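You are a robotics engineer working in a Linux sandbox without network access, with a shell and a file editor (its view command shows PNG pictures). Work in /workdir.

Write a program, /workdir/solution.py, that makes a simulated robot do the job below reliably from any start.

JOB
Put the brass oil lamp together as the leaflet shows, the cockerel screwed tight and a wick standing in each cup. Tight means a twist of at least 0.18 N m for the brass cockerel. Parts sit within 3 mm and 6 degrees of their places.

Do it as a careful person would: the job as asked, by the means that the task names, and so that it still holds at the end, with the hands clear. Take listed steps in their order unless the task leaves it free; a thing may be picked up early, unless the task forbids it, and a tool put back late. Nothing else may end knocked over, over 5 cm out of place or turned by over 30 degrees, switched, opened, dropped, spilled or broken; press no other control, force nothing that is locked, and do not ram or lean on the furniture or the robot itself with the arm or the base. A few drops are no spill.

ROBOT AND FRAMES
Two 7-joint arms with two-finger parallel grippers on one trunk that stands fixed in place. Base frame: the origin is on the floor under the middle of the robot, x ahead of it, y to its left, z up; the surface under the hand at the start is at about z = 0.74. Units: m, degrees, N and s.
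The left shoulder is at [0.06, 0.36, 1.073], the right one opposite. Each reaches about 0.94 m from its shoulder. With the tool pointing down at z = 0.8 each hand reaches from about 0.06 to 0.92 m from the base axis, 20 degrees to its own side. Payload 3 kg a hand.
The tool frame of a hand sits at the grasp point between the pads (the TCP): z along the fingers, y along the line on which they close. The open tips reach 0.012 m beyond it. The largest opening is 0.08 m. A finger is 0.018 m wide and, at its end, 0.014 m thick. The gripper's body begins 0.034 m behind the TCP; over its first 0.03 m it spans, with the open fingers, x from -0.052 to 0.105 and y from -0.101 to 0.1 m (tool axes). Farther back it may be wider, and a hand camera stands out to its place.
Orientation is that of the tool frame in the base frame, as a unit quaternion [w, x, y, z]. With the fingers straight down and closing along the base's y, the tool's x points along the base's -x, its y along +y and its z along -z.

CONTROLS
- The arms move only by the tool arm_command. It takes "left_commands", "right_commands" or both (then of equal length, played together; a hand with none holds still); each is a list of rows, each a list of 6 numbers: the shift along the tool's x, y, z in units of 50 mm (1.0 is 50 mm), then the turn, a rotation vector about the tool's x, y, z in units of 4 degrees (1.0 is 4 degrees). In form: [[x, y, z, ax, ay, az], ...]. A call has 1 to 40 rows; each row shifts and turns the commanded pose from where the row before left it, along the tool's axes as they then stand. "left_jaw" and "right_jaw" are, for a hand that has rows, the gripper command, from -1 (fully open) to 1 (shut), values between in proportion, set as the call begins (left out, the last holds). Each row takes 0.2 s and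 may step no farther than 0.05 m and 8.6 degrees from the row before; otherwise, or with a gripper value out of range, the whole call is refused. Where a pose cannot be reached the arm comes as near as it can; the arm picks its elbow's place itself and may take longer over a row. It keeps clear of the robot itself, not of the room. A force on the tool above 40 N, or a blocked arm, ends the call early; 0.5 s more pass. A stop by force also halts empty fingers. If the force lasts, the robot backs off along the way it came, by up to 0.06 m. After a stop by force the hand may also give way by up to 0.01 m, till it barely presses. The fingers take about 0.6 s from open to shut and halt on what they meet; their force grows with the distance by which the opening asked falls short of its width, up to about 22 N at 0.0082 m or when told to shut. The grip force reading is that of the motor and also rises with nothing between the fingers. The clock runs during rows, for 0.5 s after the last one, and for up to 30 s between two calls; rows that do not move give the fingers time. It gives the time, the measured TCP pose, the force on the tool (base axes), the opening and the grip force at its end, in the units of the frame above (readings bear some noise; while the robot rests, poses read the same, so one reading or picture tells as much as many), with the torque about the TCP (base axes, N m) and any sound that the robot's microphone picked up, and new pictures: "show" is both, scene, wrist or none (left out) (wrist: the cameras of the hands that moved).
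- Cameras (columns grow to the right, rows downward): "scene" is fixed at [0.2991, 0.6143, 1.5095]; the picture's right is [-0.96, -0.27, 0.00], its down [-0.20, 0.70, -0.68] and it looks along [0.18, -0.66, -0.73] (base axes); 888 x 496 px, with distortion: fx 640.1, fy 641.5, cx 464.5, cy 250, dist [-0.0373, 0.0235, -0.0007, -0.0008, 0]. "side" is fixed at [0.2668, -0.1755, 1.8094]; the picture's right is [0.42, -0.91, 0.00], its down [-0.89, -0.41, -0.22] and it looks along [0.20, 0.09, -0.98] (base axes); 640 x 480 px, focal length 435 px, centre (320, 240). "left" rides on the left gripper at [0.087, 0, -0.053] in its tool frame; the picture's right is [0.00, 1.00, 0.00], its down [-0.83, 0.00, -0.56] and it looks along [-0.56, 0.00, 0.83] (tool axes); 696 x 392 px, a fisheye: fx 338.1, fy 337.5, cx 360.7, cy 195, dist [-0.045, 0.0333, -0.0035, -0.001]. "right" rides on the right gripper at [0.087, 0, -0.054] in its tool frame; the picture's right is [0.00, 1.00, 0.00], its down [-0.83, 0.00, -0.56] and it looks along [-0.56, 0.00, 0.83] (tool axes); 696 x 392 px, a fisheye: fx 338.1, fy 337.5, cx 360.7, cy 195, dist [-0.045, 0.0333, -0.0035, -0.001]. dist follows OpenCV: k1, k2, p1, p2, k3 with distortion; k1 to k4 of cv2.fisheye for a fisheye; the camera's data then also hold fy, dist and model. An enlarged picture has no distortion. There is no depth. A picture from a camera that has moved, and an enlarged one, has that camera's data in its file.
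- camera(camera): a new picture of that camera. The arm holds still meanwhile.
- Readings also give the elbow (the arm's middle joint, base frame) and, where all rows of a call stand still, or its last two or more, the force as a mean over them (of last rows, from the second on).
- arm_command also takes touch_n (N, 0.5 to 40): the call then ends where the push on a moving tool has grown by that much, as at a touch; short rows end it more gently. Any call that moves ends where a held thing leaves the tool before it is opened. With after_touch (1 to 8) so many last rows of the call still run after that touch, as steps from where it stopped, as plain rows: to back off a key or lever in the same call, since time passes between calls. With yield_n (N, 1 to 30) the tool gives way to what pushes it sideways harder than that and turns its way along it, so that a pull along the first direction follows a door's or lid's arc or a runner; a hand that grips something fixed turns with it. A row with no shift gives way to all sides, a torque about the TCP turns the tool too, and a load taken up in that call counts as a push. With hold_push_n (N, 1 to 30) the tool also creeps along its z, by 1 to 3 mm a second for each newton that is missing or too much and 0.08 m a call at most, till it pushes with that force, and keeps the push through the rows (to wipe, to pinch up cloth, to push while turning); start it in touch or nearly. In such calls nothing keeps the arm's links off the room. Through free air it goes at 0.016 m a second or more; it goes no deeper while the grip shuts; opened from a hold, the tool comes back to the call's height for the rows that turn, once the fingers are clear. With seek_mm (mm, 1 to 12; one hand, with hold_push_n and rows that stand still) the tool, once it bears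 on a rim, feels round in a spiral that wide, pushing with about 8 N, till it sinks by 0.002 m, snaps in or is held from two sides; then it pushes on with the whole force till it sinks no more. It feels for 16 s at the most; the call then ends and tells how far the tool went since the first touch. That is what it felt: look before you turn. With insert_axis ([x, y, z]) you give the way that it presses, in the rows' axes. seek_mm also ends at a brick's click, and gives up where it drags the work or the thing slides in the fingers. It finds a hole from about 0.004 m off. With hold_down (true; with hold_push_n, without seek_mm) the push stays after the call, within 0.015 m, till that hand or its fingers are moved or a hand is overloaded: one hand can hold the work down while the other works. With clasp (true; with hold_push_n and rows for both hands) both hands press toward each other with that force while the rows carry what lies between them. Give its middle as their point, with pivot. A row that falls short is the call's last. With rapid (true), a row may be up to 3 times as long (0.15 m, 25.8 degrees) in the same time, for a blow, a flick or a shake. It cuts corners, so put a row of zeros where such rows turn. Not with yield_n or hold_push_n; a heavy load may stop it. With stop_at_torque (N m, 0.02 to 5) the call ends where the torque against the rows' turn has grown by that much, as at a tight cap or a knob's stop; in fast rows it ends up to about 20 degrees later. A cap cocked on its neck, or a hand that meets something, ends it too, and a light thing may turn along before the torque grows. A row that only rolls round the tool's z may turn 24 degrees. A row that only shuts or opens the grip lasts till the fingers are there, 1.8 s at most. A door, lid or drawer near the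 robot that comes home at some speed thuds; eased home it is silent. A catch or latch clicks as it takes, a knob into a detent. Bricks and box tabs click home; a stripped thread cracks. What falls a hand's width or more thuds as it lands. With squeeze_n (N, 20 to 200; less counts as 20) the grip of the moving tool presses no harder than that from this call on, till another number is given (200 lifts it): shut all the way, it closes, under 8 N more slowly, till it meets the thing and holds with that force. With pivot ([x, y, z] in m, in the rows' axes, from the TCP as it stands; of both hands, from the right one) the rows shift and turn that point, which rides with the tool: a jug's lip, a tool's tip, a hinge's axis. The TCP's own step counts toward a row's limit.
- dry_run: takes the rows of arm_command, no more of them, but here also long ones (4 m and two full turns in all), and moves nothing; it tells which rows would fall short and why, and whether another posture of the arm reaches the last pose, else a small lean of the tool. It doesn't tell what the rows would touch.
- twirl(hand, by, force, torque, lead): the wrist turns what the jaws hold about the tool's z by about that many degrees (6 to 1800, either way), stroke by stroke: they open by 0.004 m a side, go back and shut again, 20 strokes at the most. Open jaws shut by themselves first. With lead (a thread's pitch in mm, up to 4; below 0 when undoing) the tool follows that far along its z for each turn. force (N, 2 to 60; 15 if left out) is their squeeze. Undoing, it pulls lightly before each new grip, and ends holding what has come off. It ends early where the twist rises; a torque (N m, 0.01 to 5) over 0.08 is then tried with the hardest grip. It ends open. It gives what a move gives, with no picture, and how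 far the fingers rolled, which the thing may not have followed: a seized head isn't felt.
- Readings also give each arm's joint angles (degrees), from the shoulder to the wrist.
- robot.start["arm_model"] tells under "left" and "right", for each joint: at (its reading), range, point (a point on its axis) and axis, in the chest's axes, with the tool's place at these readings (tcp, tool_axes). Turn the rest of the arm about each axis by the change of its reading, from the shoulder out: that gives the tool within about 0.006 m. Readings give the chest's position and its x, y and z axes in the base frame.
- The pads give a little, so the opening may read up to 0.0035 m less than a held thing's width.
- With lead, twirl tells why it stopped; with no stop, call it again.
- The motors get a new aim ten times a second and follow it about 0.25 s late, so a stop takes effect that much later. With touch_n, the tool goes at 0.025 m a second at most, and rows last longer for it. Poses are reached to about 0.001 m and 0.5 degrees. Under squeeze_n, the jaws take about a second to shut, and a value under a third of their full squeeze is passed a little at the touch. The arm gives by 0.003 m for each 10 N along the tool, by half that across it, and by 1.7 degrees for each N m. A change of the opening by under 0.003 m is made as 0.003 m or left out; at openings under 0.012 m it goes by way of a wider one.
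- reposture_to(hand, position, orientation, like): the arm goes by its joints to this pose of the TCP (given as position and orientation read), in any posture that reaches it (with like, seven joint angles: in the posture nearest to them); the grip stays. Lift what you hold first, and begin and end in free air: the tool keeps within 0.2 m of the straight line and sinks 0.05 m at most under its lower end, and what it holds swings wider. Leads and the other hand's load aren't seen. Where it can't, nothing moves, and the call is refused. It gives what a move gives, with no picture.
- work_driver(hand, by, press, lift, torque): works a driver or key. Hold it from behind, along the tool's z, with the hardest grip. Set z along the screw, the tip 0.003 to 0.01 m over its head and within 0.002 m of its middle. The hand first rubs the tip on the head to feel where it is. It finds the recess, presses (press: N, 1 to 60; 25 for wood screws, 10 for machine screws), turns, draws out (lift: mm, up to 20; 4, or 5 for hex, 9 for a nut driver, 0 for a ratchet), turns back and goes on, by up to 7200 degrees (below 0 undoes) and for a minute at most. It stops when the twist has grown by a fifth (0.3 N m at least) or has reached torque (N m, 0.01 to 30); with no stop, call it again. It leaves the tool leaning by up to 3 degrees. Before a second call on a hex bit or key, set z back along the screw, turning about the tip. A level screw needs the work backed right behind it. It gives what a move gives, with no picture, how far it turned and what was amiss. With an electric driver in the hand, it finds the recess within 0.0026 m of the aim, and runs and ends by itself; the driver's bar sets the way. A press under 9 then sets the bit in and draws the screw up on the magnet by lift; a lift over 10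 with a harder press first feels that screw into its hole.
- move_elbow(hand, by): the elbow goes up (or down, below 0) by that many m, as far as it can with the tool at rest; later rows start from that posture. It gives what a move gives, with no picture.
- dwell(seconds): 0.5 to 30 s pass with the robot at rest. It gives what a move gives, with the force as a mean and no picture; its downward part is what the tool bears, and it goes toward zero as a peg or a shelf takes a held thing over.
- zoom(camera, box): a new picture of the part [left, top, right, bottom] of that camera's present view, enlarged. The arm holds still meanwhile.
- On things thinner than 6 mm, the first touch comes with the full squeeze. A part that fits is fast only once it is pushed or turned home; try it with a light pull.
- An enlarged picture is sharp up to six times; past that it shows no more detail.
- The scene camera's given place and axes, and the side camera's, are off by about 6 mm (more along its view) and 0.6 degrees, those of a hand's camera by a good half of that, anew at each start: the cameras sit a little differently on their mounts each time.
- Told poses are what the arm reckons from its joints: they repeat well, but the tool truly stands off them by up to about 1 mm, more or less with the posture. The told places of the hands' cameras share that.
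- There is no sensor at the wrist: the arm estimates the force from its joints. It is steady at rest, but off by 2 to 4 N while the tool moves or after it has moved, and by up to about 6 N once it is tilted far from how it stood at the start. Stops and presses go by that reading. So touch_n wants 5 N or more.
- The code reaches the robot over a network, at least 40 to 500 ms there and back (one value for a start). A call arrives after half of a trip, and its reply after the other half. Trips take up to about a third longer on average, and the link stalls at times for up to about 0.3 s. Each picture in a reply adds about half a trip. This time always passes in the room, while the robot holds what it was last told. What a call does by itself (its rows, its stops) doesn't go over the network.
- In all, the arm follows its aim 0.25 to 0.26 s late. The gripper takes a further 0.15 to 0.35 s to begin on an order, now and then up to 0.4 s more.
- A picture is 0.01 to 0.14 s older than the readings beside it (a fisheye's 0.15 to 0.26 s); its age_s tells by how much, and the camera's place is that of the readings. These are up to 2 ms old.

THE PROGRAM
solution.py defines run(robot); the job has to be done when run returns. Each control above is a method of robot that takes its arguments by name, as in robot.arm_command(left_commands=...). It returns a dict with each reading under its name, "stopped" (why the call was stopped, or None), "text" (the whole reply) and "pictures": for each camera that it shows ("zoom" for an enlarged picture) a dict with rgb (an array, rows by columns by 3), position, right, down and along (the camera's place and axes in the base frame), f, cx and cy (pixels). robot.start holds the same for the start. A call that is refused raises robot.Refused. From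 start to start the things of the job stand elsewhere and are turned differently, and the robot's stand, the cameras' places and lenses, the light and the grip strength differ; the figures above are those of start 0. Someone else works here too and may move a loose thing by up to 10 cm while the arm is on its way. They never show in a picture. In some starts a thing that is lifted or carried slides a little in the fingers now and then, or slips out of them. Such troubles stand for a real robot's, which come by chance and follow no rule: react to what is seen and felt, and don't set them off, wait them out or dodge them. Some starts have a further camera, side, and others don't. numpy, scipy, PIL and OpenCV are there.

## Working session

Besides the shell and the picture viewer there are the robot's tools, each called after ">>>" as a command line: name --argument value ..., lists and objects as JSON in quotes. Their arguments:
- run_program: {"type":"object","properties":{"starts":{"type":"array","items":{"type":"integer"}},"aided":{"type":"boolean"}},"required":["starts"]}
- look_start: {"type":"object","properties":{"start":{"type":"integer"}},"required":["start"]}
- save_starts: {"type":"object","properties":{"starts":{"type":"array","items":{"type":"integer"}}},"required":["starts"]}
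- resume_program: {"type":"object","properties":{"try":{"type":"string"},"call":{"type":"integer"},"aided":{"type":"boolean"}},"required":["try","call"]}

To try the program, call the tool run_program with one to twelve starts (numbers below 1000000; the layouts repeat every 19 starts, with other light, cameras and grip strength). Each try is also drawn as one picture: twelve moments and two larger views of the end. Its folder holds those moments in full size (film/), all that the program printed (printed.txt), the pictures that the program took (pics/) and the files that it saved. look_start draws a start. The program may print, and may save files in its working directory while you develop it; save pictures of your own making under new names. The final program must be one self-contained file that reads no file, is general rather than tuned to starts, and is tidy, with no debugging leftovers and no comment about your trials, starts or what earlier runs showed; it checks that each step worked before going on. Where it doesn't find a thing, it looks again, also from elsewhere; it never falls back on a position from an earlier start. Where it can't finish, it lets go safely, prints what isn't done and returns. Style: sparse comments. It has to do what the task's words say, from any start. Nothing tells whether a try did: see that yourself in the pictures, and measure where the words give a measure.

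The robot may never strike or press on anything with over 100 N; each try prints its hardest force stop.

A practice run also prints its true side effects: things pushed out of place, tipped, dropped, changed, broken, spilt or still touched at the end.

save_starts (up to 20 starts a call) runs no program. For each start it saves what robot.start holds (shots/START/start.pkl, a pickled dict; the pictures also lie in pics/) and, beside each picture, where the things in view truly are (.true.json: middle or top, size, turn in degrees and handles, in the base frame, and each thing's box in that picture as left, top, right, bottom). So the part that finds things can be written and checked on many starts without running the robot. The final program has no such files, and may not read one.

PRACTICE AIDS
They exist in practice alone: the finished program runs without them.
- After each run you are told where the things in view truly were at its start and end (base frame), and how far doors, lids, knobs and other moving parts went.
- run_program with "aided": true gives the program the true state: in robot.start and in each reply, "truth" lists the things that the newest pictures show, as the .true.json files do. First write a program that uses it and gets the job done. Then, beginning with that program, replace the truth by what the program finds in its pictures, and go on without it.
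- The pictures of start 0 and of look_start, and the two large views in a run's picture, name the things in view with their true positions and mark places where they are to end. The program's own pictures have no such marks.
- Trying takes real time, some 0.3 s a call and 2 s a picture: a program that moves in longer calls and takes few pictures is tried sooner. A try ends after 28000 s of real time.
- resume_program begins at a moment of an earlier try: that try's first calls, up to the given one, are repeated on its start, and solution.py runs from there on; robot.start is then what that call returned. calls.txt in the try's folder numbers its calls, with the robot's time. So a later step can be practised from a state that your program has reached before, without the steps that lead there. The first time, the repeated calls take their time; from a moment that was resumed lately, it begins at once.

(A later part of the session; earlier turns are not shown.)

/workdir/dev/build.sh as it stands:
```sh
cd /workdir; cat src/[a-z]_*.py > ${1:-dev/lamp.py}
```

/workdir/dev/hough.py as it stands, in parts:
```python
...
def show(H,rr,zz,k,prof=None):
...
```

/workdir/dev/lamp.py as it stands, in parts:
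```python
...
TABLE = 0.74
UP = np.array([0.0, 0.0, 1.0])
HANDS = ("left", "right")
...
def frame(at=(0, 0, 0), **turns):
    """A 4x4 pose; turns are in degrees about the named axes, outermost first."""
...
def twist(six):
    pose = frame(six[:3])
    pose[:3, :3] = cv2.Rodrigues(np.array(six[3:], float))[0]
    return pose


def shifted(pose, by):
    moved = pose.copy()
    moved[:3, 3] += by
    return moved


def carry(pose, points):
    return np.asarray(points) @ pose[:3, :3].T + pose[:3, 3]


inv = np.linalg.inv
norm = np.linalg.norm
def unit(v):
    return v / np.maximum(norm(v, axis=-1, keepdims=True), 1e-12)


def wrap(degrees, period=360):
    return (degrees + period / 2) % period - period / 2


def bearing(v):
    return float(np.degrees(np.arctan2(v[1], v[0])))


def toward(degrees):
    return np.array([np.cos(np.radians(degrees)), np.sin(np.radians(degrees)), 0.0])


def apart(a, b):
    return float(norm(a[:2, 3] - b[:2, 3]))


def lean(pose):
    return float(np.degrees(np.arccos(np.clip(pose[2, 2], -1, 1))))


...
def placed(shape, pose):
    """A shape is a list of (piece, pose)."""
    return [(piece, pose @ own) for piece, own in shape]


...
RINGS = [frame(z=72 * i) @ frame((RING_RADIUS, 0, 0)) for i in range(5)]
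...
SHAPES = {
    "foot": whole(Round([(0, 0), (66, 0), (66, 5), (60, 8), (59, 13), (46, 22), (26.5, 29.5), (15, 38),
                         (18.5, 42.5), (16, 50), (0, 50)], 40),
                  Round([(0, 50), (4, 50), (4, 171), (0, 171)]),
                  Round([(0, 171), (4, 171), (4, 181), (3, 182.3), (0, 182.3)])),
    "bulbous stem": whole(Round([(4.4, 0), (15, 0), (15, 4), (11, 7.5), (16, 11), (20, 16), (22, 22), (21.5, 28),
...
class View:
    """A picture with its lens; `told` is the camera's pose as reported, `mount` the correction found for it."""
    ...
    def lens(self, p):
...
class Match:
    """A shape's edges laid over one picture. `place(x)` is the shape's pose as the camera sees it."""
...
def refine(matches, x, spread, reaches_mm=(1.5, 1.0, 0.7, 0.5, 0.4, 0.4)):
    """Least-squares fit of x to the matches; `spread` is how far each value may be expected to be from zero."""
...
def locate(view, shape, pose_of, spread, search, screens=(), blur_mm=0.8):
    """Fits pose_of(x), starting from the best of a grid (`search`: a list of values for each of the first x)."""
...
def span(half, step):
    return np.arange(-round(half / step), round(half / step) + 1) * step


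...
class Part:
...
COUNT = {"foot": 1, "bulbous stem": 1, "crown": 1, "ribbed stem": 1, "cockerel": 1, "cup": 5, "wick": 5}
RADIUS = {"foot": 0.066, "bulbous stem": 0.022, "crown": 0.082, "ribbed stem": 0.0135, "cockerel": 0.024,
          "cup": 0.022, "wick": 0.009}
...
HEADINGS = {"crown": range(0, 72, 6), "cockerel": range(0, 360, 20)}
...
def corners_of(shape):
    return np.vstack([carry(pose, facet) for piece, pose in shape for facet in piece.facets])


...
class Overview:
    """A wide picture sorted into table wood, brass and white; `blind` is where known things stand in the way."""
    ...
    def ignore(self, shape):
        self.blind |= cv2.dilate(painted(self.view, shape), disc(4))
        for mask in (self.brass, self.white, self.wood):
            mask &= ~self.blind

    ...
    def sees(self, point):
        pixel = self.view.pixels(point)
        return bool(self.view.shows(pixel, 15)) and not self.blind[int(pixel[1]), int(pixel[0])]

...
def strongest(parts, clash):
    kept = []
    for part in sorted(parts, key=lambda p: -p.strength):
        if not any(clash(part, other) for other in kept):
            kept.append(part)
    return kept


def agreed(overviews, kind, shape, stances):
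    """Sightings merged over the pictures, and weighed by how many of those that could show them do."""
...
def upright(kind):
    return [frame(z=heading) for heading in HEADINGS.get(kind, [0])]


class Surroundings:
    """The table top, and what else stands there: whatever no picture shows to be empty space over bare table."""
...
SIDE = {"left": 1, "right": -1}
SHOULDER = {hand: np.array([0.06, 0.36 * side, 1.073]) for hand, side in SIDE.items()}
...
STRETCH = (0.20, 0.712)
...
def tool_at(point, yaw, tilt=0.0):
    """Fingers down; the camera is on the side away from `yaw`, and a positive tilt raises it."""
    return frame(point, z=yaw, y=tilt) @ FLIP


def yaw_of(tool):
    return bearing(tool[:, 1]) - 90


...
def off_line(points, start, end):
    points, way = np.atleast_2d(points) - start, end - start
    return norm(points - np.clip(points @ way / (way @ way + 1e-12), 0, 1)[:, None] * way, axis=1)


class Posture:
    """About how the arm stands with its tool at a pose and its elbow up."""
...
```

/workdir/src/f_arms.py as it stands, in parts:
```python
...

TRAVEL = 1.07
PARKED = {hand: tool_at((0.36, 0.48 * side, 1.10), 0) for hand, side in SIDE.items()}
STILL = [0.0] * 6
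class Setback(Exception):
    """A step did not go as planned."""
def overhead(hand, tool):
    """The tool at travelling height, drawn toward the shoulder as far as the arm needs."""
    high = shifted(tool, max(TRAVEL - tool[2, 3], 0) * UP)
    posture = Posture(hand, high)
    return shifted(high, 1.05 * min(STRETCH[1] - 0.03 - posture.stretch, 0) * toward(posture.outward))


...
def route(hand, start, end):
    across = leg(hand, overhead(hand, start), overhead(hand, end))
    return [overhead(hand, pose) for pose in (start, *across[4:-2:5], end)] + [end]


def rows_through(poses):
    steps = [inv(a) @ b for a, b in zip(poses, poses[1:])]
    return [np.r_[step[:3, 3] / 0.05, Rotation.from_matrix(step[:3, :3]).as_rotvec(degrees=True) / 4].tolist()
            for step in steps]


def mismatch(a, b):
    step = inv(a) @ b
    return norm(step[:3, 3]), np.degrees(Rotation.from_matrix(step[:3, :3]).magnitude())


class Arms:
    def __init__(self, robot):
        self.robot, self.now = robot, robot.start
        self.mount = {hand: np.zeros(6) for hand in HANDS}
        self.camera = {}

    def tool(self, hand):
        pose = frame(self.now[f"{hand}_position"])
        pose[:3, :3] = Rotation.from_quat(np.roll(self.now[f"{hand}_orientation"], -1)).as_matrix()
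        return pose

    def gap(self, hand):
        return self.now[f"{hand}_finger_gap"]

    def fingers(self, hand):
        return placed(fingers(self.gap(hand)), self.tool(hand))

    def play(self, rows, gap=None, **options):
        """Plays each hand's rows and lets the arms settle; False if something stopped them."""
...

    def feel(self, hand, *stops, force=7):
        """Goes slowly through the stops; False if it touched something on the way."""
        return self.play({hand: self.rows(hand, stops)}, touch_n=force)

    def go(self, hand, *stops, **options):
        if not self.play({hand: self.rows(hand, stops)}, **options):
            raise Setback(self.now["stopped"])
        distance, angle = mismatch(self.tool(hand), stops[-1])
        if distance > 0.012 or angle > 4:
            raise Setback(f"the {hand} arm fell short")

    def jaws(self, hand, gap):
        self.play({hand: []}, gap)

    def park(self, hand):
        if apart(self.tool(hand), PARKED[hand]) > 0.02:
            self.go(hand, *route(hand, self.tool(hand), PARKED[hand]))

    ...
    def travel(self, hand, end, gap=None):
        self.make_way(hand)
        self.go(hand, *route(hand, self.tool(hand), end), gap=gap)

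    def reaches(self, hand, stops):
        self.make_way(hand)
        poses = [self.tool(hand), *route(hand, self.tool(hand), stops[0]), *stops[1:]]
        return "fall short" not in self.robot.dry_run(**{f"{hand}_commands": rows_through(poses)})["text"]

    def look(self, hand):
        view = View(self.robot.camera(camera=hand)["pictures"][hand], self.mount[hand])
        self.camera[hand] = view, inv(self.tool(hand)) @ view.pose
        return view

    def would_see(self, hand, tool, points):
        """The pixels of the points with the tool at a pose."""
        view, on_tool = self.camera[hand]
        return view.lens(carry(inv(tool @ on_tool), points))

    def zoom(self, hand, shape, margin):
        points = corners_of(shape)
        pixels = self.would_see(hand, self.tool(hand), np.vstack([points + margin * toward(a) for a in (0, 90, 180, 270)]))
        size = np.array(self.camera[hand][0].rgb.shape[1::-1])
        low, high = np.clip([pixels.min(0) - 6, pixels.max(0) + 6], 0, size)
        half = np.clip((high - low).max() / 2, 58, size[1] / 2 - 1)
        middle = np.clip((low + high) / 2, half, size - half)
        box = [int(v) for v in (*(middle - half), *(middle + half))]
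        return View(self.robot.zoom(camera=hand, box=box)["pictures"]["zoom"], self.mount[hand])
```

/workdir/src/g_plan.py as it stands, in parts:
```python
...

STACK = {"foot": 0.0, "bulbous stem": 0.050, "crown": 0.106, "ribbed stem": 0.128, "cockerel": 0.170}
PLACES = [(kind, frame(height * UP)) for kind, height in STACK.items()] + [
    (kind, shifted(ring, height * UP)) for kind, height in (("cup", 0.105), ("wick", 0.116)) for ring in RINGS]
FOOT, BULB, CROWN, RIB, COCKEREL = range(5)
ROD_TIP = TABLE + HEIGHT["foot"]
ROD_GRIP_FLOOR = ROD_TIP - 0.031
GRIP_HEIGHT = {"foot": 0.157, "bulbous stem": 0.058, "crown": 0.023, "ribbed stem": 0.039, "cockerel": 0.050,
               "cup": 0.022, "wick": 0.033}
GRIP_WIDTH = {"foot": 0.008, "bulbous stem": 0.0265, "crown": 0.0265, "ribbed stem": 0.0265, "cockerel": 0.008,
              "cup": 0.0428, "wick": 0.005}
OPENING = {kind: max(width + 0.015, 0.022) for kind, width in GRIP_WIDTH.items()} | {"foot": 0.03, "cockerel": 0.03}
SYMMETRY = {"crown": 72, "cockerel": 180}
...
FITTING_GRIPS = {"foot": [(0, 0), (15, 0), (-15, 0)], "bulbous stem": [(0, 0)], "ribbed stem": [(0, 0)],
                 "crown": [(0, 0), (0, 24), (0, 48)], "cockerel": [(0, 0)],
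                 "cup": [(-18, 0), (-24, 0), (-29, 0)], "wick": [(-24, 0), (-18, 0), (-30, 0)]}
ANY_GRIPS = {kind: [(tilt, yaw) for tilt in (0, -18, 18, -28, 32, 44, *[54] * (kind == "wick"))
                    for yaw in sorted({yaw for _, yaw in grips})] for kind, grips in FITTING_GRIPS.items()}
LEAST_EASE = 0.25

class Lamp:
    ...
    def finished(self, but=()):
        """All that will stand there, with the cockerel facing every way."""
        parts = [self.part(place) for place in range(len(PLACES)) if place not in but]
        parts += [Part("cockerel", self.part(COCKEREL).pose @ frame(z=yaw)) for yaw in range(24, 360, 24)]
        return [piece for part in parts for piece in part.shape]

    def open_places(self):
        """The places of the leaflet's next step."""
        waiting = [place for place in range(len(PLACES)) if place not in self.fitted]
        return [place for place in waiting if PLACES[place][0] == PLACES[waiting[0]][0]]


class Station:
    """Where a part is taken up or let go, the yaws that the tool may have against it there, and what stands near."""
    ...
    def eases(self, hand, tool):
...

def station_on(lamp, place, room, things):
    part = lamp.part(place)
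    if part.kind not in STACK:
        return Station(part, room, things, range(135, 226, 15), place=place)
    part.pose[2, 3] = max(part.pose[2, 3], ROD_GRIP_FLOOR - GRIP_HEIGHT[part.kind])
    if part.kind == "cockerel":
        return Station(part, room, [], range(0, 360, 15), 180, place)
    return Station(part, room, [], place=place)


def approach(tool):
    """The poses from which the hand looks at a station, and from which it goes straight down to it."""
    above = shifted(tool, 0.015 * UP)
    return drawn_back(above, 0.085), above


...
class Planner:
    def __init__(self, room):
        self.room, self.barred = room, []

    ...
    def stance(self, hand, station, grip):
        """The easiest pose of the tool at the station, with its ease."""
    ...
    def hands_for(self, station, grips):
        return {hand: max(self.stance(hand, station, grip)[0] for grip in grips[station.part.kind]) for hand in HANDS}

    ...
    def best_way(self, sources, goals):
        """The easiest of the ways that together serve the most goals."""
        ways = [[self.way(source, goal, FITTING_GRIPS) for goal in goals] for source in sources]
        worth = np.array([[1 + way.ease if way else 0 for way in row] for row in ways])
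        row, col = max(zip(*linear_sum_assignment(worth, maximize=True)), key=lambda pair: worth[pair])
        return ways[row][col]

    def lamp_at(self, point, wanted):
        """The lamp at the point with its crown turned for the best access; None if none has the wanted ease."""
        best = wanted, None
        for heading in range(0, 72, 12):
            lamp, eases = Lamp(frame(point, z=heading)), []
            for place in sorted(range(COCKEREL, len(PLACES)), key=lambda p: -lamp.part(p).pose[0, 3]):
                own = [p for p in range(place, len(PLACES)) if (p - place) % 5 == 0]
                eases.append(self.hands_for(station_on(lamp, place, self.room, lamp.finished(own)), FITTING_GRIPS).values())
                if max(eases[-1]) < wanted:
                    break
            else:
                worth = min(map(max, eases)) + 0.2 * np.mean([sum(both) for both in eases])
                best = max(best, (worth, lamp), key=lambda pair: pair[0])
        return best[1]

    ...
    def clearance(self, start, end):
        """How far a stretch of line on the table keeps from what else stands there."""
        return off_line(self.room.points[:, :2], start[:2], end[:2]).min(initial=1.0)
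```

```bash
cd /workdir; python3 - <<'E'
import re
p='src/f_arms.py'; s=open(p).read()
old=s[s.index("    def look(self, hand):"):]
new='''    def look(self, hand):
        view = View(self.robot.camera(camera=hand)["pictures"][hand], self.mount[hand])
        self.camera[hand] = view, inv(self.tool(hand)) @ view.told
        return view

    def eye(self, hand, tool):
        return tool @ self.camera[hand][1] @ twist(self.mount[hand])

    def zoom(self, hand, shape, margin):
        view, points = self.camera[hand][0], corners_of(shape)
        points = np.vstack([points + margin * toward(side) for side in range(0, 360, 90)])
        pixels = view.lens(carry(inv(self.eye(hand, self.tool(hand))), points))
        size = np.array(view.rgb.shape[1::-1])
        low, high = np.clip([pixels.min(0) - 6, pixels.max(0) + 6], 0, size)
        half = np.clip((high - low).max() / 2, 58, size[1] / 2 - 1)
        middle = np.clip((low + high) / 2, half, size - half)
        box = [int(v) for v in (*(middle - half), *(middle + half))]
        return View(self.robot.zoom(camera=hand, box=box)["pictures"]["zoom"], self.mount[hand])

    def viewpoints(self, hand, point, tilts):
        """Poses high over the table from which the hand's camera faces the point, in the order of their roll."""
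        poses = {}
        for yaw, tilt in itertools.product(range(0, 360, 15), tilts):
            tool = tool_at(LOOKOUT * UP, yaw, tilt)
            way, eye = self.eye(hand, tool)[:3, 2:].T
            tool = shifted(tool, point - eye - way * (point - eye)[2] / way[2])
            posture = Posture(hand, tool)
            if posture.roll_spare > 20 and STRETCH[0] + 0.06 < posture.stretch < STRETCH[1] - 0.025:
                poses.setdefault(yaw, tool)
        return sorted(poses.values(), key=lambda tool: Posture(hand, tool).yaw)
'''
s=s.replace(old,new).replace("TRAVEL = 1.07\n","TRAVEL, LOOKOUT = 1.07, 1.045\n")
open(p,'w').write(s)
p='src/g_plan.py'; s=open(p).read()
s=s.replace("LEAST_EASE = 0.25","LEAST_EASE, FAIR_EASE = 0.1, 0.45")
open(p,'w').write(s)
E
cat > src/h_bench.py <<'E'
# ---------------------------------------------------------------- what stands where

# Left hand's x, y, yaw and tilt; the right hand mirrors it.
SURVEY = [(0.42, 0.45, -45, 10), (0.38, 0.19, 0, 15), (0.60, 0.19, 0, 15), (0.70, 0.45, -80, 10)]
SEEN = 0.38
WICK_OFF = 0.002


def standing(view, shape, pose, reach, screens=(), headings=None):
    """Fits an upright shape within `reach` of the pose, turned by about one of the headings (a range)."""
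    step, turn = max(0.001, reach / 8), headings.step / 2 if headings else 0
    search = [span(reach, step)] * 2 + [span(1, 0.5) if turn else [0]]
    fits = [locate(view, shape, lambda x: shifted(pose, (*x[:2], 0)) @ frame(z=heading + turn * x[2]),
                   (reach, reach, 1), search, screens, 800 * step) for heading in headings or [0]]
    return max(fits, key=lambda fit: fit[1])


def spread_over(poses, count):
    return [poses[i] for i in np.unique(np.linspace(0, len(poses) - 1, count).round().astype(int))] if poses else []


class Bench:
    def __init__(self, arms):
        self.arms, self.lamp, self.loose = arms, Lamp(frame()), []
        self.planner = Planner()
        self.calibrated, self.doubted, self.surveys = set(), [], 0

    def survey(self):
        """Wide pictures of the table, from somewhat other places each time."""
        arms, shots = self.arms, []
        dx, dy, turn = np.array([0.04, 0.03, 20]) * np.sin(np.array([2.4, 0.9, 4.1]) * self.surveys)
        self.surveys += 1
        for x, y, yaw, tilt in SURVEY:
            arms.go_both({hand: tool_at((x + dx, side * (y + abs(dy)), 1.1), side * (yaw + turn), tilt)
                          for hand, side in SIDE.items()})
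            shots += [(arms.look(hand), arms.in_the_way(hand)) for hand in HANDS]
        return shots

    def take_stock(self):
        overviews = []
        for _ in range(2):
            shots = self.survey()
            fresh = [Overview(view) for view, _ in shots]
            self.find_lamp(fresh)
            for overview, (_, own) in zip(fresh, shots):
                overview.ignore(own)
                overview.ignore(self.lamp.shape())
            overviews += fresh
            if self.find_loose(overviews):
                break
        for overview, part in itertools.product(overviews, self.loose):
            overview.ignore(part.shape)
        self.planner.room = Surroundings(overviews, self.loose + [self.lamp.part(p) for p in self.lamp.fitted])

    def find_lamp(self, overviews):
        bases = agreed(overviews, "foot", SHAPES["foot"][:1], [frame()])
        if not bases:
            raise Setback("the foot is not in sight")
        self.lamp.pose[:3, 3] = max(bases, key=lambda base: base.strength).pose[:3, 3]
        if len(self.calibrated) == len(HANDS):
            self.sight_lamp()
        for hand in HANDS:
            if hand not in self.calibrated:
                self.calibrate(hand)

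    def find_loose(self, overviews):
        """True if all the parts that should lie about are found."""
        used = [PLACES[place][0] for place in self.lamp.fitted] + [load.kind for load in self.arms.loads.values()]
        wanted = {kind: count - used.count(kind) for kind, count in COUNT.items() if count > used.count(kind)}
        found = [part for kind in wanted for part in agreed(overviews, kind, SHAPES[kind], upright(kind))]
        for part, other in itertools.product(found, self.doubted):
            part.strength -= 0.06 * (part.kind == other.kind and apart(part.pose, other.pose) < 0.012)
        found = [part for part in strongest(found, overlap) if part.strength > 0.62]
        self.loose = [part for kind, count in wanted.items() for part in [p for p in found if p.kind == kind][:count]]
        return len(self.loose) == sum(wanted.values())

    def calibrate(self, hand):
        """Finds how the hand's camera sits on its mount, from the foot seen from all round."""
        arms, foot = self.arms, self.lamp.part(FOOT)
        shape, views, rows, offsets = SHAPES["foot"], [], [], []
        for pose in spread_over(arms.viewpoints(hand, foot.pose[:3, 3] + 0.09 * UP, (10, -10, 25, 40)), 4):
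            arms.travel(hand, pose)
            views.append(arms.zoom(hand, foot.shape, 0.02))
            seen, _ = locate(views[-1], shape, lambda x: shifted(foot.pose, x), (0.02, 0.02, 0.01),
                             [span(0.018, 0.002)] * 2 + [span(0.006, 0.003)], blur_mm=1.5)
            rows.append(np.c_[np.eye(3)[:, :2], -views[-1].told[:3, :3]])
            offsets.append((seen - foot.pose)[:3, 3])
        if len(views) < 3:
            raise Setback(f"the {hand} hand cannot look at the foot")
        rows = np.vstack(rows)
        first = np.linalg.solve(rows.T @ rows + np.diag([0, 0, 0.01, 0.01, 0.01]), rows.T @ np.concatenate(offsets))
        matches = [Match(view, shape, lambda x, told=view.told: inv(told @ twist(x[2:])) @ shifted(foot.pose, (*x[:2], 0)))
                   for view in views]
        x, score = refine(matches, [*first, 0, 0, 0], [0.02] * 2 + [0.005] * 3 + [0.008] * 3,
                          (3, 2, 1.5, 1, 0.7, 0.5, 0.4, 0.4, 0.4))
        if score < 0.5:
            raise Setback("the foot is not where it was seen")
        self.lamp.pose[:2, 3] += x[:2]
        arms.mount[hand][:] = x[2:]
        self.calibrated.add(hand)

    def tour(self, point, tilts):
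        """Brings one hand after another to places from which it sees the point."""
        for hand in sorted(HANDS, key=lambda h: (h in self.arms.loads, norm(point - SHOULDER[h]))):
            poses = spread_over(self.arms.viewpoints(hand, point, tilts), 5)
            for pose in sorted(poses, key=lambda p: mismatch(p, self.arms.tool(hand))[1])[:3]:
                self.arms.travel(hand, pose)
                yield hand

    def fit_lamp(self, hand, reach, headings):
        lamp = self.lamp
        view = self.arms.zoom(hand, lamp.shape(), reach)
        pose, score = standing(view, placed(lamp.shape(), inv(lamp.pose)), lamp.pose, reach, self.arms.in_the_way(hand),
                               headings if CROWN in lamp.fitted else None)
        if score > SEEN:
            lamp.pose = pose
        return score > SEEN

    def sight_lamp(self):
        for hand in self.tour(self.lamp.pose[:3, 3] + 0.1 * UP, (10, -10, 25)):
            if self.fit_lamp(hand, 0.016, range(-36, 36, 12)):
                return
        raise Setback("the lamp is not where it was seen")

    def sight(self, hand, part, reach, screens, headings=None):
        """The part as a close picture shows it, or None."""
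        view = self.arms.zoom(hand, part.shape, reach)
        pose, score = standing(view, SHAPES[part.kind], part.pose, reach, screens + self.arms.in_the_way(hand), headings)
        return Part(part.kind, pose, score) if score > SEEN else None

    def sight_loose(self, hand, part):
        others = [piece for other in self.loose if other is not part for piece in other.shape]
        seen = self.sight(hand, part, 0.012, self.lamp.shape() + others, HEADINGS.get(part.kind))
        if seen is None:
            self.doubted.append(part)
            raise Setback(f"the {part.kind} is not where it was seen")
        return seen

    def seat(self, hand, goal):
        """Where the origin of a part belongs at the station."""
        if goal.place is None:
            return goal.part.pose[:3, 3]
        if goal.part.kind in STACK:
            if not self.fit_lamp(hand, 0.005, range(0, 1, 6)):
                raise Setback("the lamp has moved")
            return np.array([*self.lamp.pose[:2, 3], goal.part.pose[2, 3]])
        return self.socket(hand, goal.place)[1]

    def socket(self, hand, place):
        """A close picture of a cup's or wick's place, and where that lies by the ring or cup under it."""
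        part, bearer = self.lamp.part(place), place - len(RINGS) if PLACES[place][0] == "wick" else CROWN
        under = self.lamp.part(bearer)
        view = self.arms.zoom(hand, part.shape + (under.shape if under.kind == "cup" else []), 0.006)
        screens = self.lamp.shape(but=bearer) + self.arms.in_the_way(hand)
        pose, score = standing(view, SHAPES[under.kind], under.pose, 0.004, screens)
        if score < SEEN:
            raise Setback(f"the {under.kind} is not where it was seen")
        return view, (part.pose + pose - under.pose)[:3, 3]

    def examine(self, hand, place):
        """The part at its place as the hand's camera shows it, and how far it is off; None if it does not show."""
        part = self.lamp.part(place)
        screens = self.lamp.shape(but=place) + self.arms.in_the_way(hand)
        view = self.arms.zoom(hand, part.shape + self.lamp.part(place - 5).shape * (part.kind == "wick"), 0.006)
        headings = {CROWN: range(-36, 36, 12), COCKEREL: HEADINGS["cockerel"]}.get(place)
        pose, score = standing(view, SHAPES[part.kind], part.pose, 0.007, screens, headings)
        if score < SEEN:
            return None
        if part.kind == "wick":
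            cup = self.lamp.part(place - 5)
            screens = self.lamp.shape(but=place - 5) + self.arms.in_the_way(hand)
            part.pose, score = standing(view, SHAPES["cup"], cup.pose, 0.004, screens)
        return (Part(part.kind, pose), apart(pose, part.pose)) if score > SEEN else None

    def confirm(self, hand, place):
        """Checks a place, from elsewhere too if need be; a part that is not right there counts as loose again."""
        lamp = self.lamp
        looks = itertools.chain([hand], self.tour(lamp.part(place).pose[:3, 3] + 0.02 * UP, (25, 10, -10)))
        seen, off = next(filter(None, (self.examine(hand, place) for hand in looks)), (None, 1.0))
        if off > (WICK_OFF if PLACES[place][0] == "wick" else 0.003):
            lamp.fitted.discard(place)
            if seen is None or seen.kind != "wick":
                raise Setback(f"the {PLACES[place][0]} is not in its place")
            self.loose.append(seen)
        elif place == CROWN:
            lamp.pose = shifted(seen.pose, -STACK["crown"] * UP)
        elif place == COCKEREL:
            lamp.beak = bearing((inv(lamp.pose) @ seen.pose)[:, 0])


E
cat > src/i_handling.py <<'E'
# ---------------------------------------------------------------- taking and setting down

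PITCH, THREAD_START = 0.00125, TABLE + STACK["cockerel"] + 0.0076
TIGHT_TORQUE, PRIED = 0.32, 0.003
DOWN = [0.0, 0.0, 1.0]


def seated(tool, held, point):
    """The tool moved so that what it holds stands upright at the point."""
    if lean(tool @ held) > 3:
        tool = twist([0, 0, 0, *unit(np.cross((tool @ held)[:3, 2], UP)) * np.radians(lean(tool @ held))]) @ tool
    return shifted(tool, point - (tool @ held)[:3, 3])


class Handler:
    def __init__(self, arms, bench):
        self.arms, self.bench, self.planner = arms, bench, bench.planner

    def grasp(self, hand, kind, tool):
        arms = self.arms
        arms.go(hand, approach(tool)[1])
        if not arms.reach(hand, approach(tool)[1], tool):
            raise Setback(f"something is in the way of the {kind}")
        arms.jaws(hand, 0)
        if abs(arms.gap(hand) - GRIP_WIDTH[kind]) > 0.003:
            raise Setback(f"the fingers did not close on the {kind}")

    def take(self, way):
        """Lifts the part; False if it stands so far from the plan that it needs a new one."""
        arms, hand, part = self.arms, way.hand, way.source.part
        arms.travel(hand, approach(way.take)[0], OPENING[part.kind])
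        seen = self.bench.sight_loose(hand, part)
        turn = wrap(bearing((inv(part.pose) @ seen.pose)[:, 0]), SYMMETRY.get(part.kind, 360))
        tool = frame(seen.pose[:3, 3], z=turn) @ shifted(way.take, -part.pose[:3, 3])
        part.pose = seen.pose
        if self.planner.ease(hand, way.source, tool) < 0.5 * self.planner.ease(hand, way.source, way.take):
            return False
        self.grasp(hand, part.kind, tool)
        tool, screens = arms.tool(hand), arms.in_the_way(hand)
        view = arms.zoom(hand, part.shape, 0.008)
        pose, score = standing(view, SHAPES[part.kind], part.pose, 0.005, screens, SYMMETRY.get(part.kind) and range(0, 1, 8))
        load = Load(part.kind, inv(tool) @ pose)
        free, free_score = self.fit_held(view, tool, load, screens)
        if min(score, free_score) < SEEN:
            raise Setback(f"the {part.kind} does not sit right in the fingers")
        load.bias = inv(free) @ load.pose
        arms.loads[hand] = load
        self.bench.loose.remove(part)
        arms.go(hand, *approach(tool)[::-1])
        self.check_grip(hand)
        return True

    @staticmethod
    def fit_held(view, tool, load, screens):
        """The load in the tool's frame, allowing for a slide and a swing between the pads."""
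        pose, score = locate(view, SHAPES[load.kind], lambda x: tool @ frame((x[0], x[3], x[1]), y=x[2]) @ load.pose,
                             (0.005, 0.005, 8, 0.001), [span(0.007, 0.001)] * 2 + [span(15, 3)], screens)
        return inv(tool) @ pose, score

    def check_grip(self, hand):
        kind = self.arms.loads[hand].kind
        if self.arms.gap(hand) < 0.002:
            del self.arms.loads[hand]
            raise Setback(f"the {kind} has slipped out")

    def check_load(self, hand):
        self.check_grip(hand)
        arms, load = self.arms, self.arms.loads[hand]
        tool = arms.tool(hand)
        view = arms.zoom(hand, placed(SHAPES[load.kind], tool @ load.pose), 0.008)
        free, score = self.fit_held(view, tool, load, placed(fingers(arms.gap(hand)), tool))
        if score < SEEN:
            raise Setback(f"the {load.kind} has shifted in the fingers")
        load.pose = free @ load.bias

    def lower(self, hand, tool, clear, seek):
        """Straight down to the pose from that high over it, feeling for the hole where the part meets a rim."""
        arms, above = self.arms, shifted(tool, clear * UP)
        arms.go(hand, above)
        arrived = arms.reach(hand, above, tool)
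        if not arrived and seek:
            arms.play({hand: [STILL]}, hold_push_n=8, seek_mm=4, insert_axis=(-UP @ arms.tool(hand)[:3, :3]).tolist())
            left = arms.tool(hand)[2, 3] - tool[2, 3]
            arrived = left < 0.002 or arms.reach(hand, shifted(arms.tool(hand), -left * UP))
        if not arrived:
            arms.go(hand, shifted(arms.tool(hand), (above - arms.tool(hand))[2, 3] * UP))
            raise Setback(f"the {arms.loads[hand].kind} does not go down")

    def put(self, hand, goal, leave):
        arms, bench, load = self.arms, self.bench, self.arms.loads[hand]
        arms.travel(hand, approach(leave)[0])
        self.check_load(hand)
        on_rod = goal.place is not None and load.kind in STACK
        point = bench.seat(hand, goal) + 0.0005 * UP
        if goal.place == COCKEREL:
            point[2] = THREAD_START
        tool = seated(leave, load.pose, point)
        if on_rod:
            tool[2, 3] = max(tool[2, 3], ROD_GRIP_FLOOR)
        if self.planner.ease(hand, goal, tool) < 0.3 * self.planner.ease(hand, goal, leave):
            raise Setback(f"the {load.kind} hangs too far askew")
        clear = ROD_TIP + 0.004 - (tool @ load.pose)[2, 3] if on_rod else 0.015
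        self.lower(hand, tool, clear, goal.place is not None and load.kind != "wick")
        self.check_grip(hand)
        pose = arms.tool(hand) @ arms.loads.pop(hand).pose
        if goal.place == COCKEREL:
            self.screw(hand, pose[:3, 3], Posture(hand, leave).yaw)
        arms.jaws(hand, OPENING[load.kind])
        arms.go(hand, *approach(arms.tool(hand))[::-1])
        if goal.place is None:
            bench.loose.append(Part(load.kind, frame(goal.part.pose[:3, 3], z=bearing(pose[:, 0]))))
            return
        bench.lamp.fitted.add(goal.place)
        bench.confirm(hand, goal.place)

    def screw(self, hand, axis, first_yaw):
        """Half turns about the rod, with a new grip for each, until the cockerel is tight."""
        arms = self.arms
        for stroke in range(24):
            options = {"hold_push_n": 5} if stroke < 2 else {}
            while (left := Posture(hand, arms.tool(hand)).yaw - first_yaw + 180) > 8:
                if not self.turn(hand, axis, left, 10, stop_at_torque=TIGHT_TORQUE, **options) and self.tighten(hand, axis):
                    return
            yaw = Posture(hand, arms.tool(hand)).yaw
            height = max(THREAD_START - (stroke + 1) * PITCH / 2, TABLE + STACK["cockerel"]) + GRIP_HEIGHT["cockerel"]
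            arms.jaws(hand, 0.07)
            arms.go(hand, tool_at((*axis[:2], height), yaw + 180))
            arms.jaws(hand, 0)
            if abs(arms.gap(hand) - GRIP_WIDTH["cockerel"]) > 0.004:
                raise Setback("the fingers lost the cockerel")
        raise Setback("the cockerel does not come tight")

    def turn(self, hand, axis, degrees, per_row, **options):
        start = shifted(self.arms.tool(hand), -axis)
        turns = np.linspace(0, degrees, int(np.ceil(degrees / per_row)) + 1)
        poses = [frame(axis - turn / 360 * PITCH * UP, z=-turn) @ start for turn in turns]
        return self.arms.play({hand: rows_through(poses)}, **options)

    def tighten(self, hand, axis):
        """Turns on in small steps: a tight cockerel's flat body pries the jaws apart."""
        for step in range(10):
            pried = self.arms.gap(hand) - GRIP_WIDTH["cockerel"]
            if pried > PRIED or (step >= 5 and pried < 0.0005):
                break
            self.turn(hand, axis, 3, 1.5)
        return pried > PRIED / 3

    def move_foot(self, hand, take, spot):
        """Carries the foot by its rod, just clear of the table."""
        arms, bench = self.arms, self.bench
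        planned = bench.lamp.pose[:3, 3].copy()
        arms.travel(hand, approach(take)[0], OPENING["foot"])
        if not bench.fit_lamp(hand, 0.008, range(0, 1, 6)):
            raise Setback("the foot has moved")
        take, leave = shifted(take, bench.lamp.pose[:3, 3] - planned), shifted(take, spot - planned)
        self.grasp(hand, "foot", take)
        arms.go(hand, shifted(take, 0.006 * UP))
        arrived = arms.reach(hand, shifted(leave, 0.006 * UP))
        arms.reach(hand, shifted(arms.tool(hand), (take - arms.tool(hand))[2, 3] * UP))
        arms.jaws(hand, OPENING["foot"])
        bench.lamp.pose[:2, 3] += (arms.tool(hand) - take)[:2, 3]
        arms.go(hand, *approach(arms.tool(hand))[::-1])
        if not (arrived and bench.fit_lamp(hand, 0.008, range(0, 1, 6))):
            raise Setback("the foot did not get to its place")

    def withdraw(self):
        """Opens hands that carry nothing and brings both up."""
        arms = self.arms
        for hand in HANDS:
            if arms.tool(hand)[2, 3] < LOOKOUT - 0.005:
                if hand not in arms.loads:
                    arms.jaws(hand, max(arms.gap(hand) + 0.012, 0.022))
                hover, above = approach(arms.tool(hand))
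                arms.play({hand: arms.rows(hand, [above, hover, overhead(hand, hover)])})


E
cat > src/j_job.py <<'E'
# ---------------------------------------------------------------- the job

class Job:
    def __init__(self, robot):
        self.arms = Arms(robot)
        self.bench = Bench(self.arms)
        self.planner = self.bench.planner
        self.handler = Handler(self.arms, self.bench)
        self.sited, self.set_aside = False, False

    def station(self, part, lamp_shape, without=None):
        others = [piece for other in self.bench.loose if other not in (part, without) for piece in other.shape]
        return Station(part, self.planner.room, others + lamp_shape)

    def access(self, part, lamp_shape):
        return max(self.planner.hands_for(self.station(part, lamp_shape), ANY_GRIPS).values())

    def goals(self, kind, lamp):
        return [station_on(lamp, place, self.planner.room) for place in range(len(PLACES))
                if PLACES[place][0] == kind and place not in lamp.fitted]

    def free_spots(self, kind, site, without=None):
        """Points of the table where a part could stand, away from the lamp's way to its site; the best come first."""
        planner, radius = self.planner, RADIUS[kind]
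        here, there = self.bench.lamp.pose[:3, 3], site.pose[:3, 3]
        spots = []
        for spot in planner.spots(radius + 0.02, 0.03):
            room = min(off_line(spot, here, there)[0] - 0.11, planner.clearance(spot, spot) - 0.03,
                       *[norm(spot - p.pose[:3, 3]) - RADIUS[p.kind] for p in self.bench.loose if p is not without])
            if room - radius > 0.02:
                spots.append((norm(spot[:2] - (0.45, 0)) - 2 * min(room - radius, 0.05), spot))
        return [spot for _, spot in sorted(spots, key=lambda pair: pair[0])]

    def resting(self, kind, spot, without=None):
        station = self.station(Part(kind, frame(spot)), self.bench.lamp.shape(), without)
        station.yaws = range(0, 360, 15)
        return station

    def way_aside(self, part, site):
        """A way to a spot from which the part can later be fitted, with the lesser ease of the two moves."""
        source, goals = self.station(part, self.bench.lamp.shape()), self.goals(part.kind, site)
        limit = min(max(self.planner.hands_for(source, ANY_GRIPS).values()), 0.8)
        standing_then = site.finished() if part.kind not in ("bulbous stem", "crown") else site.shape()
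        best = None
        for spot in self.free_spots(part.kind, site, part)[:40 * (limit > 0)]:
            later = self.station(Part(part.kind, frame(spot)), standing_then, part)
            later.yaws = range(0, 360, 15)
            onward = [way.ease if (way := self.planner.way(later, goal, FITTING_GRIPS)) else 0 for goal in goals]
            way = max(onward) and self.planner.way(source, self.resting(part.kind, spot, part), ANY_GRIPS)
            if way:
                way.ease = min(way.ease, (max(onward) + np.mean(onward)) / 2)
                best = way if best is None or way.ease > best.ease else best
                if best.ease >= limit:
                    break
        return best

    def follow(self, way):
        """Carries a part along the way; False if the plan has to be made again first."""
        for station, tool in ((way.source, way.take), (way.goal, way.leave)):
            sweep = [tool @ frame(z=turn) for turn in range(60, station.sweep + 1, 60)]
            if not self.arms.reaches(way.hand, [approach(tool)[0], tool, *sweep]):
                self.planner.barred.append((way.hand, tool))
                return False
        self.tried = way.hand, way.take
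        if not self.handler.take(way):
            return False
        self.tried = way.hand, way.leave
        self.handler.put(way.hand, way.goal, way.leave)
        return True

    def site_at(self, spot, wanted, leaving):
        """The lamp at the spot, if it can be built there and its rod leaves the parts near it within reach."""
        site = self.planner.lamp_at(spot, wanted)
        near = [p for p in self.bench.loose if p not in leaving and norm(p.pose[:3, 3] - spot) < 0.22]
        if site and all(self.access(p, site.shape()) >= min(wanted, 0.7 * self.access(p, [])) for p in near):
            return site

    def choose_site(self):
        """Leaves the foot where it is if the lamp can be built there, else clears a way and moves it."""
        bench, planner = self.bench, self.planner
        here = bench.lamp.pose[:3, 3].copy()
        site = self.site_at(here, 0.3, [])
        if site:
            bench.lamp.pose[:3, :3], self.sited = site.pose[:3, :3], True
            return

        def in_way(spot):
            return [p for p in bench.loose
                    if off_line(p.pose[:3, 3], here, spot)[0] < RADIUS["foot"] + RADIUS[p.kind] + 0.012]

        spots = [spot for spot in planner.spots(0.08, 0.03)
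                 if planner.clearance(spot, spot) > 0.17 and planner.clearance(here, spot) > 0.07
                 and max(norm((spot - shoulder)[:2]) for shoulder in SHOULDER.values()) < 0.74 and spot[0] > 0.4]
        for spot in sorted(spots, key=lambda s: norm(s - here) + sum(0.05 + RADIUS[p.kind] for p in in_way(s)))[:25]:
            site = self.site_at(spot, 0.55, in_way(spot))
            grip = site and self.foot_grip(spot)
            if grip and all(self.access(p, bench.lamp.shape()) for p in in_way(spot)):
                for part in in_way(spot):
                    self.clear_away(part, site)
                self.tried = grip
                self.handler.move_foot(*grip, spot)
                bench.lamp.pose[:3, :3], self.sited = site.pose[:3, :3], True
                return
        site = planner.lamp_at(here, LEAST_EASE)
        if site is None:
            raise Setback("there is no room to build the lamp")
        bench.lamp.pose[:3, :3], self.sited = site.pose[:3, :3], True

    def foot_grip(self, spot):
        foot = self.bench.lamp.part(FOOT)
        source, goal = self.station(foot, []), self.station(Part("foot", frame(spot)), [])
        grips = []
        for hand, grip in itertools.product(HANDS, FITTING_GRIPS["foot"]):
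            ease, take = self.planner.stance(hand, source, grip)
            if ease:
                grips.append((min(ease, self.planner.ease(hand, goal, shifted(take, spot - foot.pose[:3, 3]))), hand, take))
        ease, *grip = max(grips, key=lambda entry: entry[0], default=(0,))
        return grip if ease > FAIR_EASE else None

    def clear_away(self, part, site):
        for _ in range(6):
            way = self.way_aside(part, site)
            if way is None:
                break
            if self.follow(way):
                return
        raise Setback(f"the {part.kind} cannot be moved out of the way")

    def make_room(self):
        """Moves the parts that the crown would put out of reach."""
        lamp = self.bench.lamp
        for part in [p for p in self.bench.loose if p.kind != "crown" and apart(p.pose, lamp.pose) < 0.25]:
            later = self.access(part, lamp.finished())
            if later < FAIR_EASE and (way := self.way_aside(part, lamp)) and way.ease > 1.3 * later:
                self.clear_away(part, lamp)
        self.set_aside = True

    def fit_next(self):
        lamp = self.bench.lamp
        kind = PLACES[lamp.open_places()[0]][0]
        parts = [part for part in self.bench.loose if part.kind == kind]
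        if not parts:
            raise Setback(f"no {kind} is in sight")
        way = self.planner.best_way([self.station(part, lamp.shape()) for part in parts], self.goals(kind, lamp))
        for part in parts:
            if way is None or way.ease < FAIR_EASE:
                detour = self.way_aside(part, lamp)
                way = detour if detour and (way is None or detour.ease > 1.5 * way.ease) else way
        if way is None:
            self.planner.barred.clear()
            raise Setback(f"no hand can bring the {kind} to its place")
        self.follow(way)

    def set_down(self, hand):
        """Stands what the hand carries on a free spot of the table."""
        load = self.arms.loads[hand]
        axis = load.pose[:3, 2]
        grip = np.degrees(np.arctan2(axis[0], -axis[2])), 0
        for spot in self.free_spots(load.kind, self.bench.lamp):
            goal = self.resting(load.kind, spot)
            ease, leave = self.planner.stance(hand, goal, grip)
            if ease > FAIR_EASE and self.arms.reaches(hand, [approach(leave)[0], leave]):
                self.tried = hand, leave
                return self.handler.put(hand, goal, leave)
        raise Setback(f"there is no room to set the {load.kind} down")

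    def inspect(self):
        """Looks the finished lamp over from above; False if a wick needs setting right."""
        bench = self.bench
        hand = next(bench.tour(bench.lamp.pose[:3, 3] + 0.12 * UP, (32, 20)))
        for place in sorted(bench.lamp.fitted)[:-len(RINGS) - 1:-1]:
            bench.confirm(hand, place)
        return not bench.lamp.open_places()

    def advance(self):
        """Does the next thing; True once the lamp is finished and checked."""
        lamp = self.bench.lamp
        if self.arms.loads:
            self.set_down(next(iter(self.arms.loads)))
        elif not self.sited:
            self.choose_site()
        elif lamp.open_places() == [CROWN] and not self.set_aside:
            self.make_room()
        elif lamp.open_places():
            self.fit_next()
        else:
            return self.inspect()
        return False

    def work(self):
        for _ in range(12):
            self.tried = None
            try:
                self.bench.take_stock()
                if CROWN not in self.bench.lamp.fitted:
                    self.sited = self.set_aside = False
                for _ in range(120):
                    if self.advance():
                        return True
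            except Setback as setback:
                print(f"Looking again: {setback}.")
                self.planner.barred += [self.tried] * bool(self.tried)
                self.handler.withdraw()
        return False


def run(robot):
    job = Job(robot)
    done = job.work()
    for hand in HANDS:
        job.arms.park(hand)
    if not done:
        fitted = job.bench.lamp.fitted
        print("Not done:", ", ".join(kind for place, (kind, _) in enumerate(PLACES) if place not in fitted) or "the check")
E
python3 - <<'E'
p='/workdir/src/f_arms.py'; s=open(p).read()
s=s.replace('''class Arms:
    def __init__(self, robot):
        self.robot, self.now = robot, robot.start
        self.mount = {hand: np.zeros(6) for hand in HANDS}
        self.camera = {}
''','''class Load:
    """A part in the fingers: its pose in the tool's frame, and by how much a free fit misjudges that."""

    def __init__(self, kind, pose):
        self.kind, self.pose, self.bias = kind, pose, frame()


class Arms:
    def __init__(self, robot):
        self.robot, self.now = robot, robot.start
        self.mount = {hand: np.zeros(6) for hand in HANDS}
        self.camera, self.loads = {}, {}
''')
s=s.replace('''    def fingers(self, hand):
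        return placed(fingers(self.gap(hand)), self.tool(hand))
''','''    def in_the_way(self, hand):
        """What of its own the hand's camera sees."""
        load = self.loads.get(hand)
        return placed(fingers(self.gap(hand)) + (placed(SHAPES[load.kind], load.pose) if load else []), self.tool(hand))
''')
s=s.replace('''    def feel(self, hand, *stops, force=7):
        """Goes slowly through the stops; False if it touched something on the way."""
        return self.play({hand: self.rows(hand, stops)}, touch_n=force)
''','''    def reach(self, hand, *stops):
        """Goes slowly through the stops; False if a touch ends that before the last."""
        return (self.play({hand: self.rows(hand, stops)}, touch_n=7)
                or mismatch(self.tool(hand), stops[-1])[0] < 0.002)
''')
s=s.replace('''    def jaws(self, hand, gap):''','''    def go_both(self, ends):
        if not self.play({hand: self.rows(hand, route(hand, self.tool(hand), end)) for hand, end in ends.items()}):
            raise Setback(self.now["stopped"])

    def jaws(self, hand, gap):''')
open(p,'w').write(s)
p='/workdir/src/g_plan.py'; s=open(p).read()
s=s.replace('''def station_on(lamp, place, room, things):
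    part = lamp.part(place)
    if part.kind not in STACK:
        return Station(part, room, things, range(135, 226, 15), place=place)
''','''def station_on(lamp, place, room):
    part = lamp.part(place)
    if part.kind not in STACK:
        things = lamp.finished(but=range(place, len(PLACES), len(RINGS)))
        return Station(part, room, things, range(135, 226, 15), place=place)
''')
s=s.replace('''                own = [p for p in range(place, len(PLACES)) if (p - place) % 5 == 0]
                eases.append(self.hands_for(station_on(lamp, place, self.room, lamp.finished(own)), FITTING_GRIPS).values())
''','''                eases.append(self.hands_for(station_on(lamp, place, self.room), FITTING_GRIPS).values())
''')
s=s.replace('''    def __init__(self, room):
        self.room, self.barred = room, []''','''    def __init__(self):
        self.room, self.barred = None, []''')
open(p,'w').write(s)
E
sh dev/build.sh; cd dev; python3 -c "import lamp"
```

```text
(no output)
```

```bash
cd /workdir; python3 - <<'E'
p='src/h_bench.py'; s=open(p).read()
s=s.replace("WICK_OFF = 0.002\n","WICK_OFF = 0.002\nAS_IT_IS = range(0, 1, 8)\n").replace("range(0, 1, 6)","AS_IT_IS")
open(p,'w').write(s)
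p='src/i_handling.py'; s=open(p).read()
s=s.replace("range(0, 1, 6)","AS_IT_IS").replace("range(0, 1, 8)","AS_IT_IS").replace("axis, left, 10, stop","axis, left, 8, stop").replace("DOWN = [0.0, 0.0, 1.0]\n","")
open(p,'w').write(s)
E
cat > dev/tail.py <<'E'


# ================================================================ DEV ONLY
import time as _time, pickle as _pickle, traceback as _tb, sys as _sys
_LOG = open('log.txt', 'w'); _S = {'n': 0, 't': 0, 'truth': [], 'fits': [], 'known': [], 'set': [], 'job': None}
_NAME = {'lamp foot': 'foot', 'five-armed crown': 'crown', 'brass cockerel': 'cockerel', 'oil cup': 'cup', 'cotton wick': 'wick', 'bulbous stem': 'bulbous stem', 'ribbed stem': 'ribbed stem'}
def _log(*a): print(f"[{_S['n']} {_S['t']:.0f}s]", *a, file=_LOG, flush=True)
def _mm(v): return '(' + ' '.join('%.1f' % (x * 1000) for x in v) + ')'
def _p(T): return '(%.3f %.3f %.3f y%.0f t%.0f)' % (*T[:3, 3], yaw_of(T), np.degrees(np.arcsin(T[2, 0])))
def _near(kind, at):
    c = [t for t in _S['truth'] if _NAME.get(t['name']) == kind]
    if not c: return ''
    def base(t):
        p = np.array([*t['centre'][:2], t['foot_top_z'][0]])
        return p - 0.0065 * toward(t['yaw'] + 90) if kind == 'crown' else p
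    t = min(c, key=lambda t: norm(base(t) - at))
    return f"err{_mm(at - base(t))} tilt{t['tilt']}"
class _Proxy:
    def __init__(s, r): s.r = r; s.start = r.start; s.Refused = r.Refused
    def __getattr__(s, name):
        def call(**kw):
            _S['n'] += 1
            out = getattr(s.r, name)(**kw)
            _S['t'] = out.get('time', _S['t'])
            if out.get('truth') and out.get('pictures'):
                _S['truth'] = out['truth']
                for t in out['truth']:
                    if t['name'] in _NAME and not any(k['name'] == t['name'] and norm(np.subtract(k['centre'], t['centre'])) < 0.003 and abs(k['tilt'] - t['tilt']) < 4 for k in _S['known']):
                        _S['known'].append(t)
                        if _S['n'] > 14 and (t['foot_top_z'][0] < 0.75 or t['tilt'] > 4): _log('   TRUTH new', t['name'], t['centre'], 'tilt', t['tilt'], t['foot_top_z'])
            if name == 'arm_command':
                o = {k: v for k, v in kw.items() if 'commands' not in k and 'jaw' not in k}
                h = 'left' if 'left_commands' in kw else 'right'
                snd = [(k, v) for k, v in out.items() if 'sound' in k or 'hear' in k or 'micro' in k]
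                if out['stopped'] or 'seek_mm' in o or 'stop_at_torque' in o or snd:
                    _log('   arm', h, o, out[h + '_position'], 'F', out[h + '_ft_force'], 'Mz', out[h + '_moment'][2], 'gap', out[h + '_finger_gap'], (out['stopped'] or '')[:110], snd or '', [l for l in out['text'].split('\n') if 'seek' in l or 'felt' in l] if 'seek_mm' in o else '')
            if name == 'dry_run' and 'fall short' in out['text']: _log('   dry', out['text'][:200])
            return out
        return call
_locate = locate
def locate(view, shape, pose_of, spread, search, screens=(), blur_mm=0.8):
    pose, score = _locate(view, shape, pose_of, spread, search, screens, blur_mm)
    kind = next((k for k, v in SHAPES.items() if v is shape), 'lamp')
    _S['fits'].append((_S['n'], kind, score, pose, pose_of(np.zeros(len(spread))), view.mount.copy(), [(_PIECES.index(p) if p in _PIECES else None, T) for p, T in screens], [(_PIECES.index(p), T) for p, T in shape]))
    return pose, score
_PIECES = list({id(p): p for v in SHAPES.values() for p, _ in v}.values())
_standing = standing
def standing(view, shape, pose, reach, screens=(), headings=None):
    t0 = _time.process_time(); out, score = _standing(view, shape, pose, reach, screens, headings)
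    kind = next((k for k, v in SHAPES.items() if v is shape), 'lamp')
    _log(f"   fit {kind} s={score:.2f} d{_mm((out - pose)[:2, 3])} turn {bearing((inv(pose) @ out)[:, 0]):.1f}", _near('foot' if kind == 'lamp' else kind, out[:3, 3]), '%.1fs' % (_time.process_time() - t0))
    return out, score
def _wrap(cls, name, before=None, after=None):
    f = getattr(cls, name); static = isinstance(cls.__dict__[name], staticmethod)
    def g(*a, **k):
        if before: _log(name, before(*a, **k))
        t0 = _time.process_time(); out = f(*a, **k)
        if after: _log('  ', name, '->', after(out, *a, **k), '%.1fs' % (_time.process_time() - t0))
        return out
    setattr(cls, name, staticmethod(g) if static else g)
_wrap(Handler, 'take', lambda s, w: f"{w.source.part.kind} {w.hand} ease {w.ease:.2f} {_p(w.take)} -> place {w.goal.place} {_p(w.leave)}")
_wrap(Handler, 'grasp', None, lambda o, s, h, k, T: f"gap {s.arms.gap(h)} off{_mm((s.arms.tool(h) - T)[:3, 3])} grip {s.arms.now[h + '_grip_force']}")
_wrap(Handler, 'fit_held', None, lambda o, v, T, l, sc: f"s={o[1]:.2f} slide{_mm((o[0] @ l.bias - l.pose)[:3, 3])} swing {mismatch(o[0] @ l.bias, l.pose)[1]:.1f} " + _near(l.kind, (T @ o[0] @ l.bias)[:3, 3]))
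_wrap(Handler, 'lower', None, lambda o, s, h, T, c, k: f"off{_mm((s.arms.tool(h) - T)[:3, 3])} F {s.arms.now[h + '_ft_force']} gap {s.arms.gap(h)}")
_wrap(Handler, 'tighten', None, lambda o, s, h, a: f"{o} gap {s.arms.gap(h)} Mz {s.arms.now[h + '_moment'][2]}")
_wrap(Handler, 'move_foot', lambda s, h, T, spot: f"{h} {_p(T)} -> {spot}")
_wrap(Bench, 'calibrate', None, lambda o, s, h: f"{h} {_mm(s.arms.mount[h][:3])} {np.degrees(s.arms.mount[h][3:]).round(2)} " + _near('foot', s.lamp.pose[:3, 3]))
_wrap(Bench, 'find_loose', None, lambda o, s, ov: f"{o} " + ' '.join(f"{p.kind[:3]}:{p.strength:.2f}({p.pose[0, 3]:.3f},{p.pose[1, 3]:.3f})" for p in s.loose))
_wrap(Bench, 'examine', None, lambda o, s, h, p: f"{p} {o and round(o[1] * 1000, 1)}")
_wrap(Job, 'site_at', None, lambda o, s, spot, w, l: f"{spot.round(3)} {o and round(bearing(o.pose[:, 0]))}")
_wrap(Job, 'way_aside', None, lambda o, s, p, site: f"{p.kind} {p.pose[:2, 3].round(3)} {o and (round(o.ease, 2), o.goal.part.pose[:2, 3].round(2))}")
_wrap(Planner, 'best_way', None, lambda o, *a: o and round(o.ease, 2))
_wrap(Job, 'work', None, lambda o, s: _S.update(done=o) or o)
def _init(s, *a):
    Exception.__init__(s, *a); _log('SETBACK', *a); _S['set'].append(a[0][:60])
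    if len(_S['set']) > _MAX_SETBACKS: raise SystemError('too many setbacks')
Setback.__init__ = _init
_MAX_SETBACKS = 3
_run = run
def run(robot):
    try:
        _run(_Proxy(robot))
    except Exception:
        _log(_tb.format_exc()); print(_tb.format_exc()[-300:])
    _pickle.dump(_S['fits'], open('fits.pkl', 'wb'))
    print('DONE' if _S.get('done') else 'FAILED', _S['n'], 'calls', _S['t'], 's')
E
cat > dev/mk.sh <<'E'
cd /workdir; sh dev/build.sh; cat dev/lamp.py dev/tail.py > solution.py; python3 -c "import ast;ast.parse(open('solution.py').read())"; python3 -m pyflakes dev/lamp.py 2>/dev/null
E
sh dev/mk.sh
```

```text
(no output)
```

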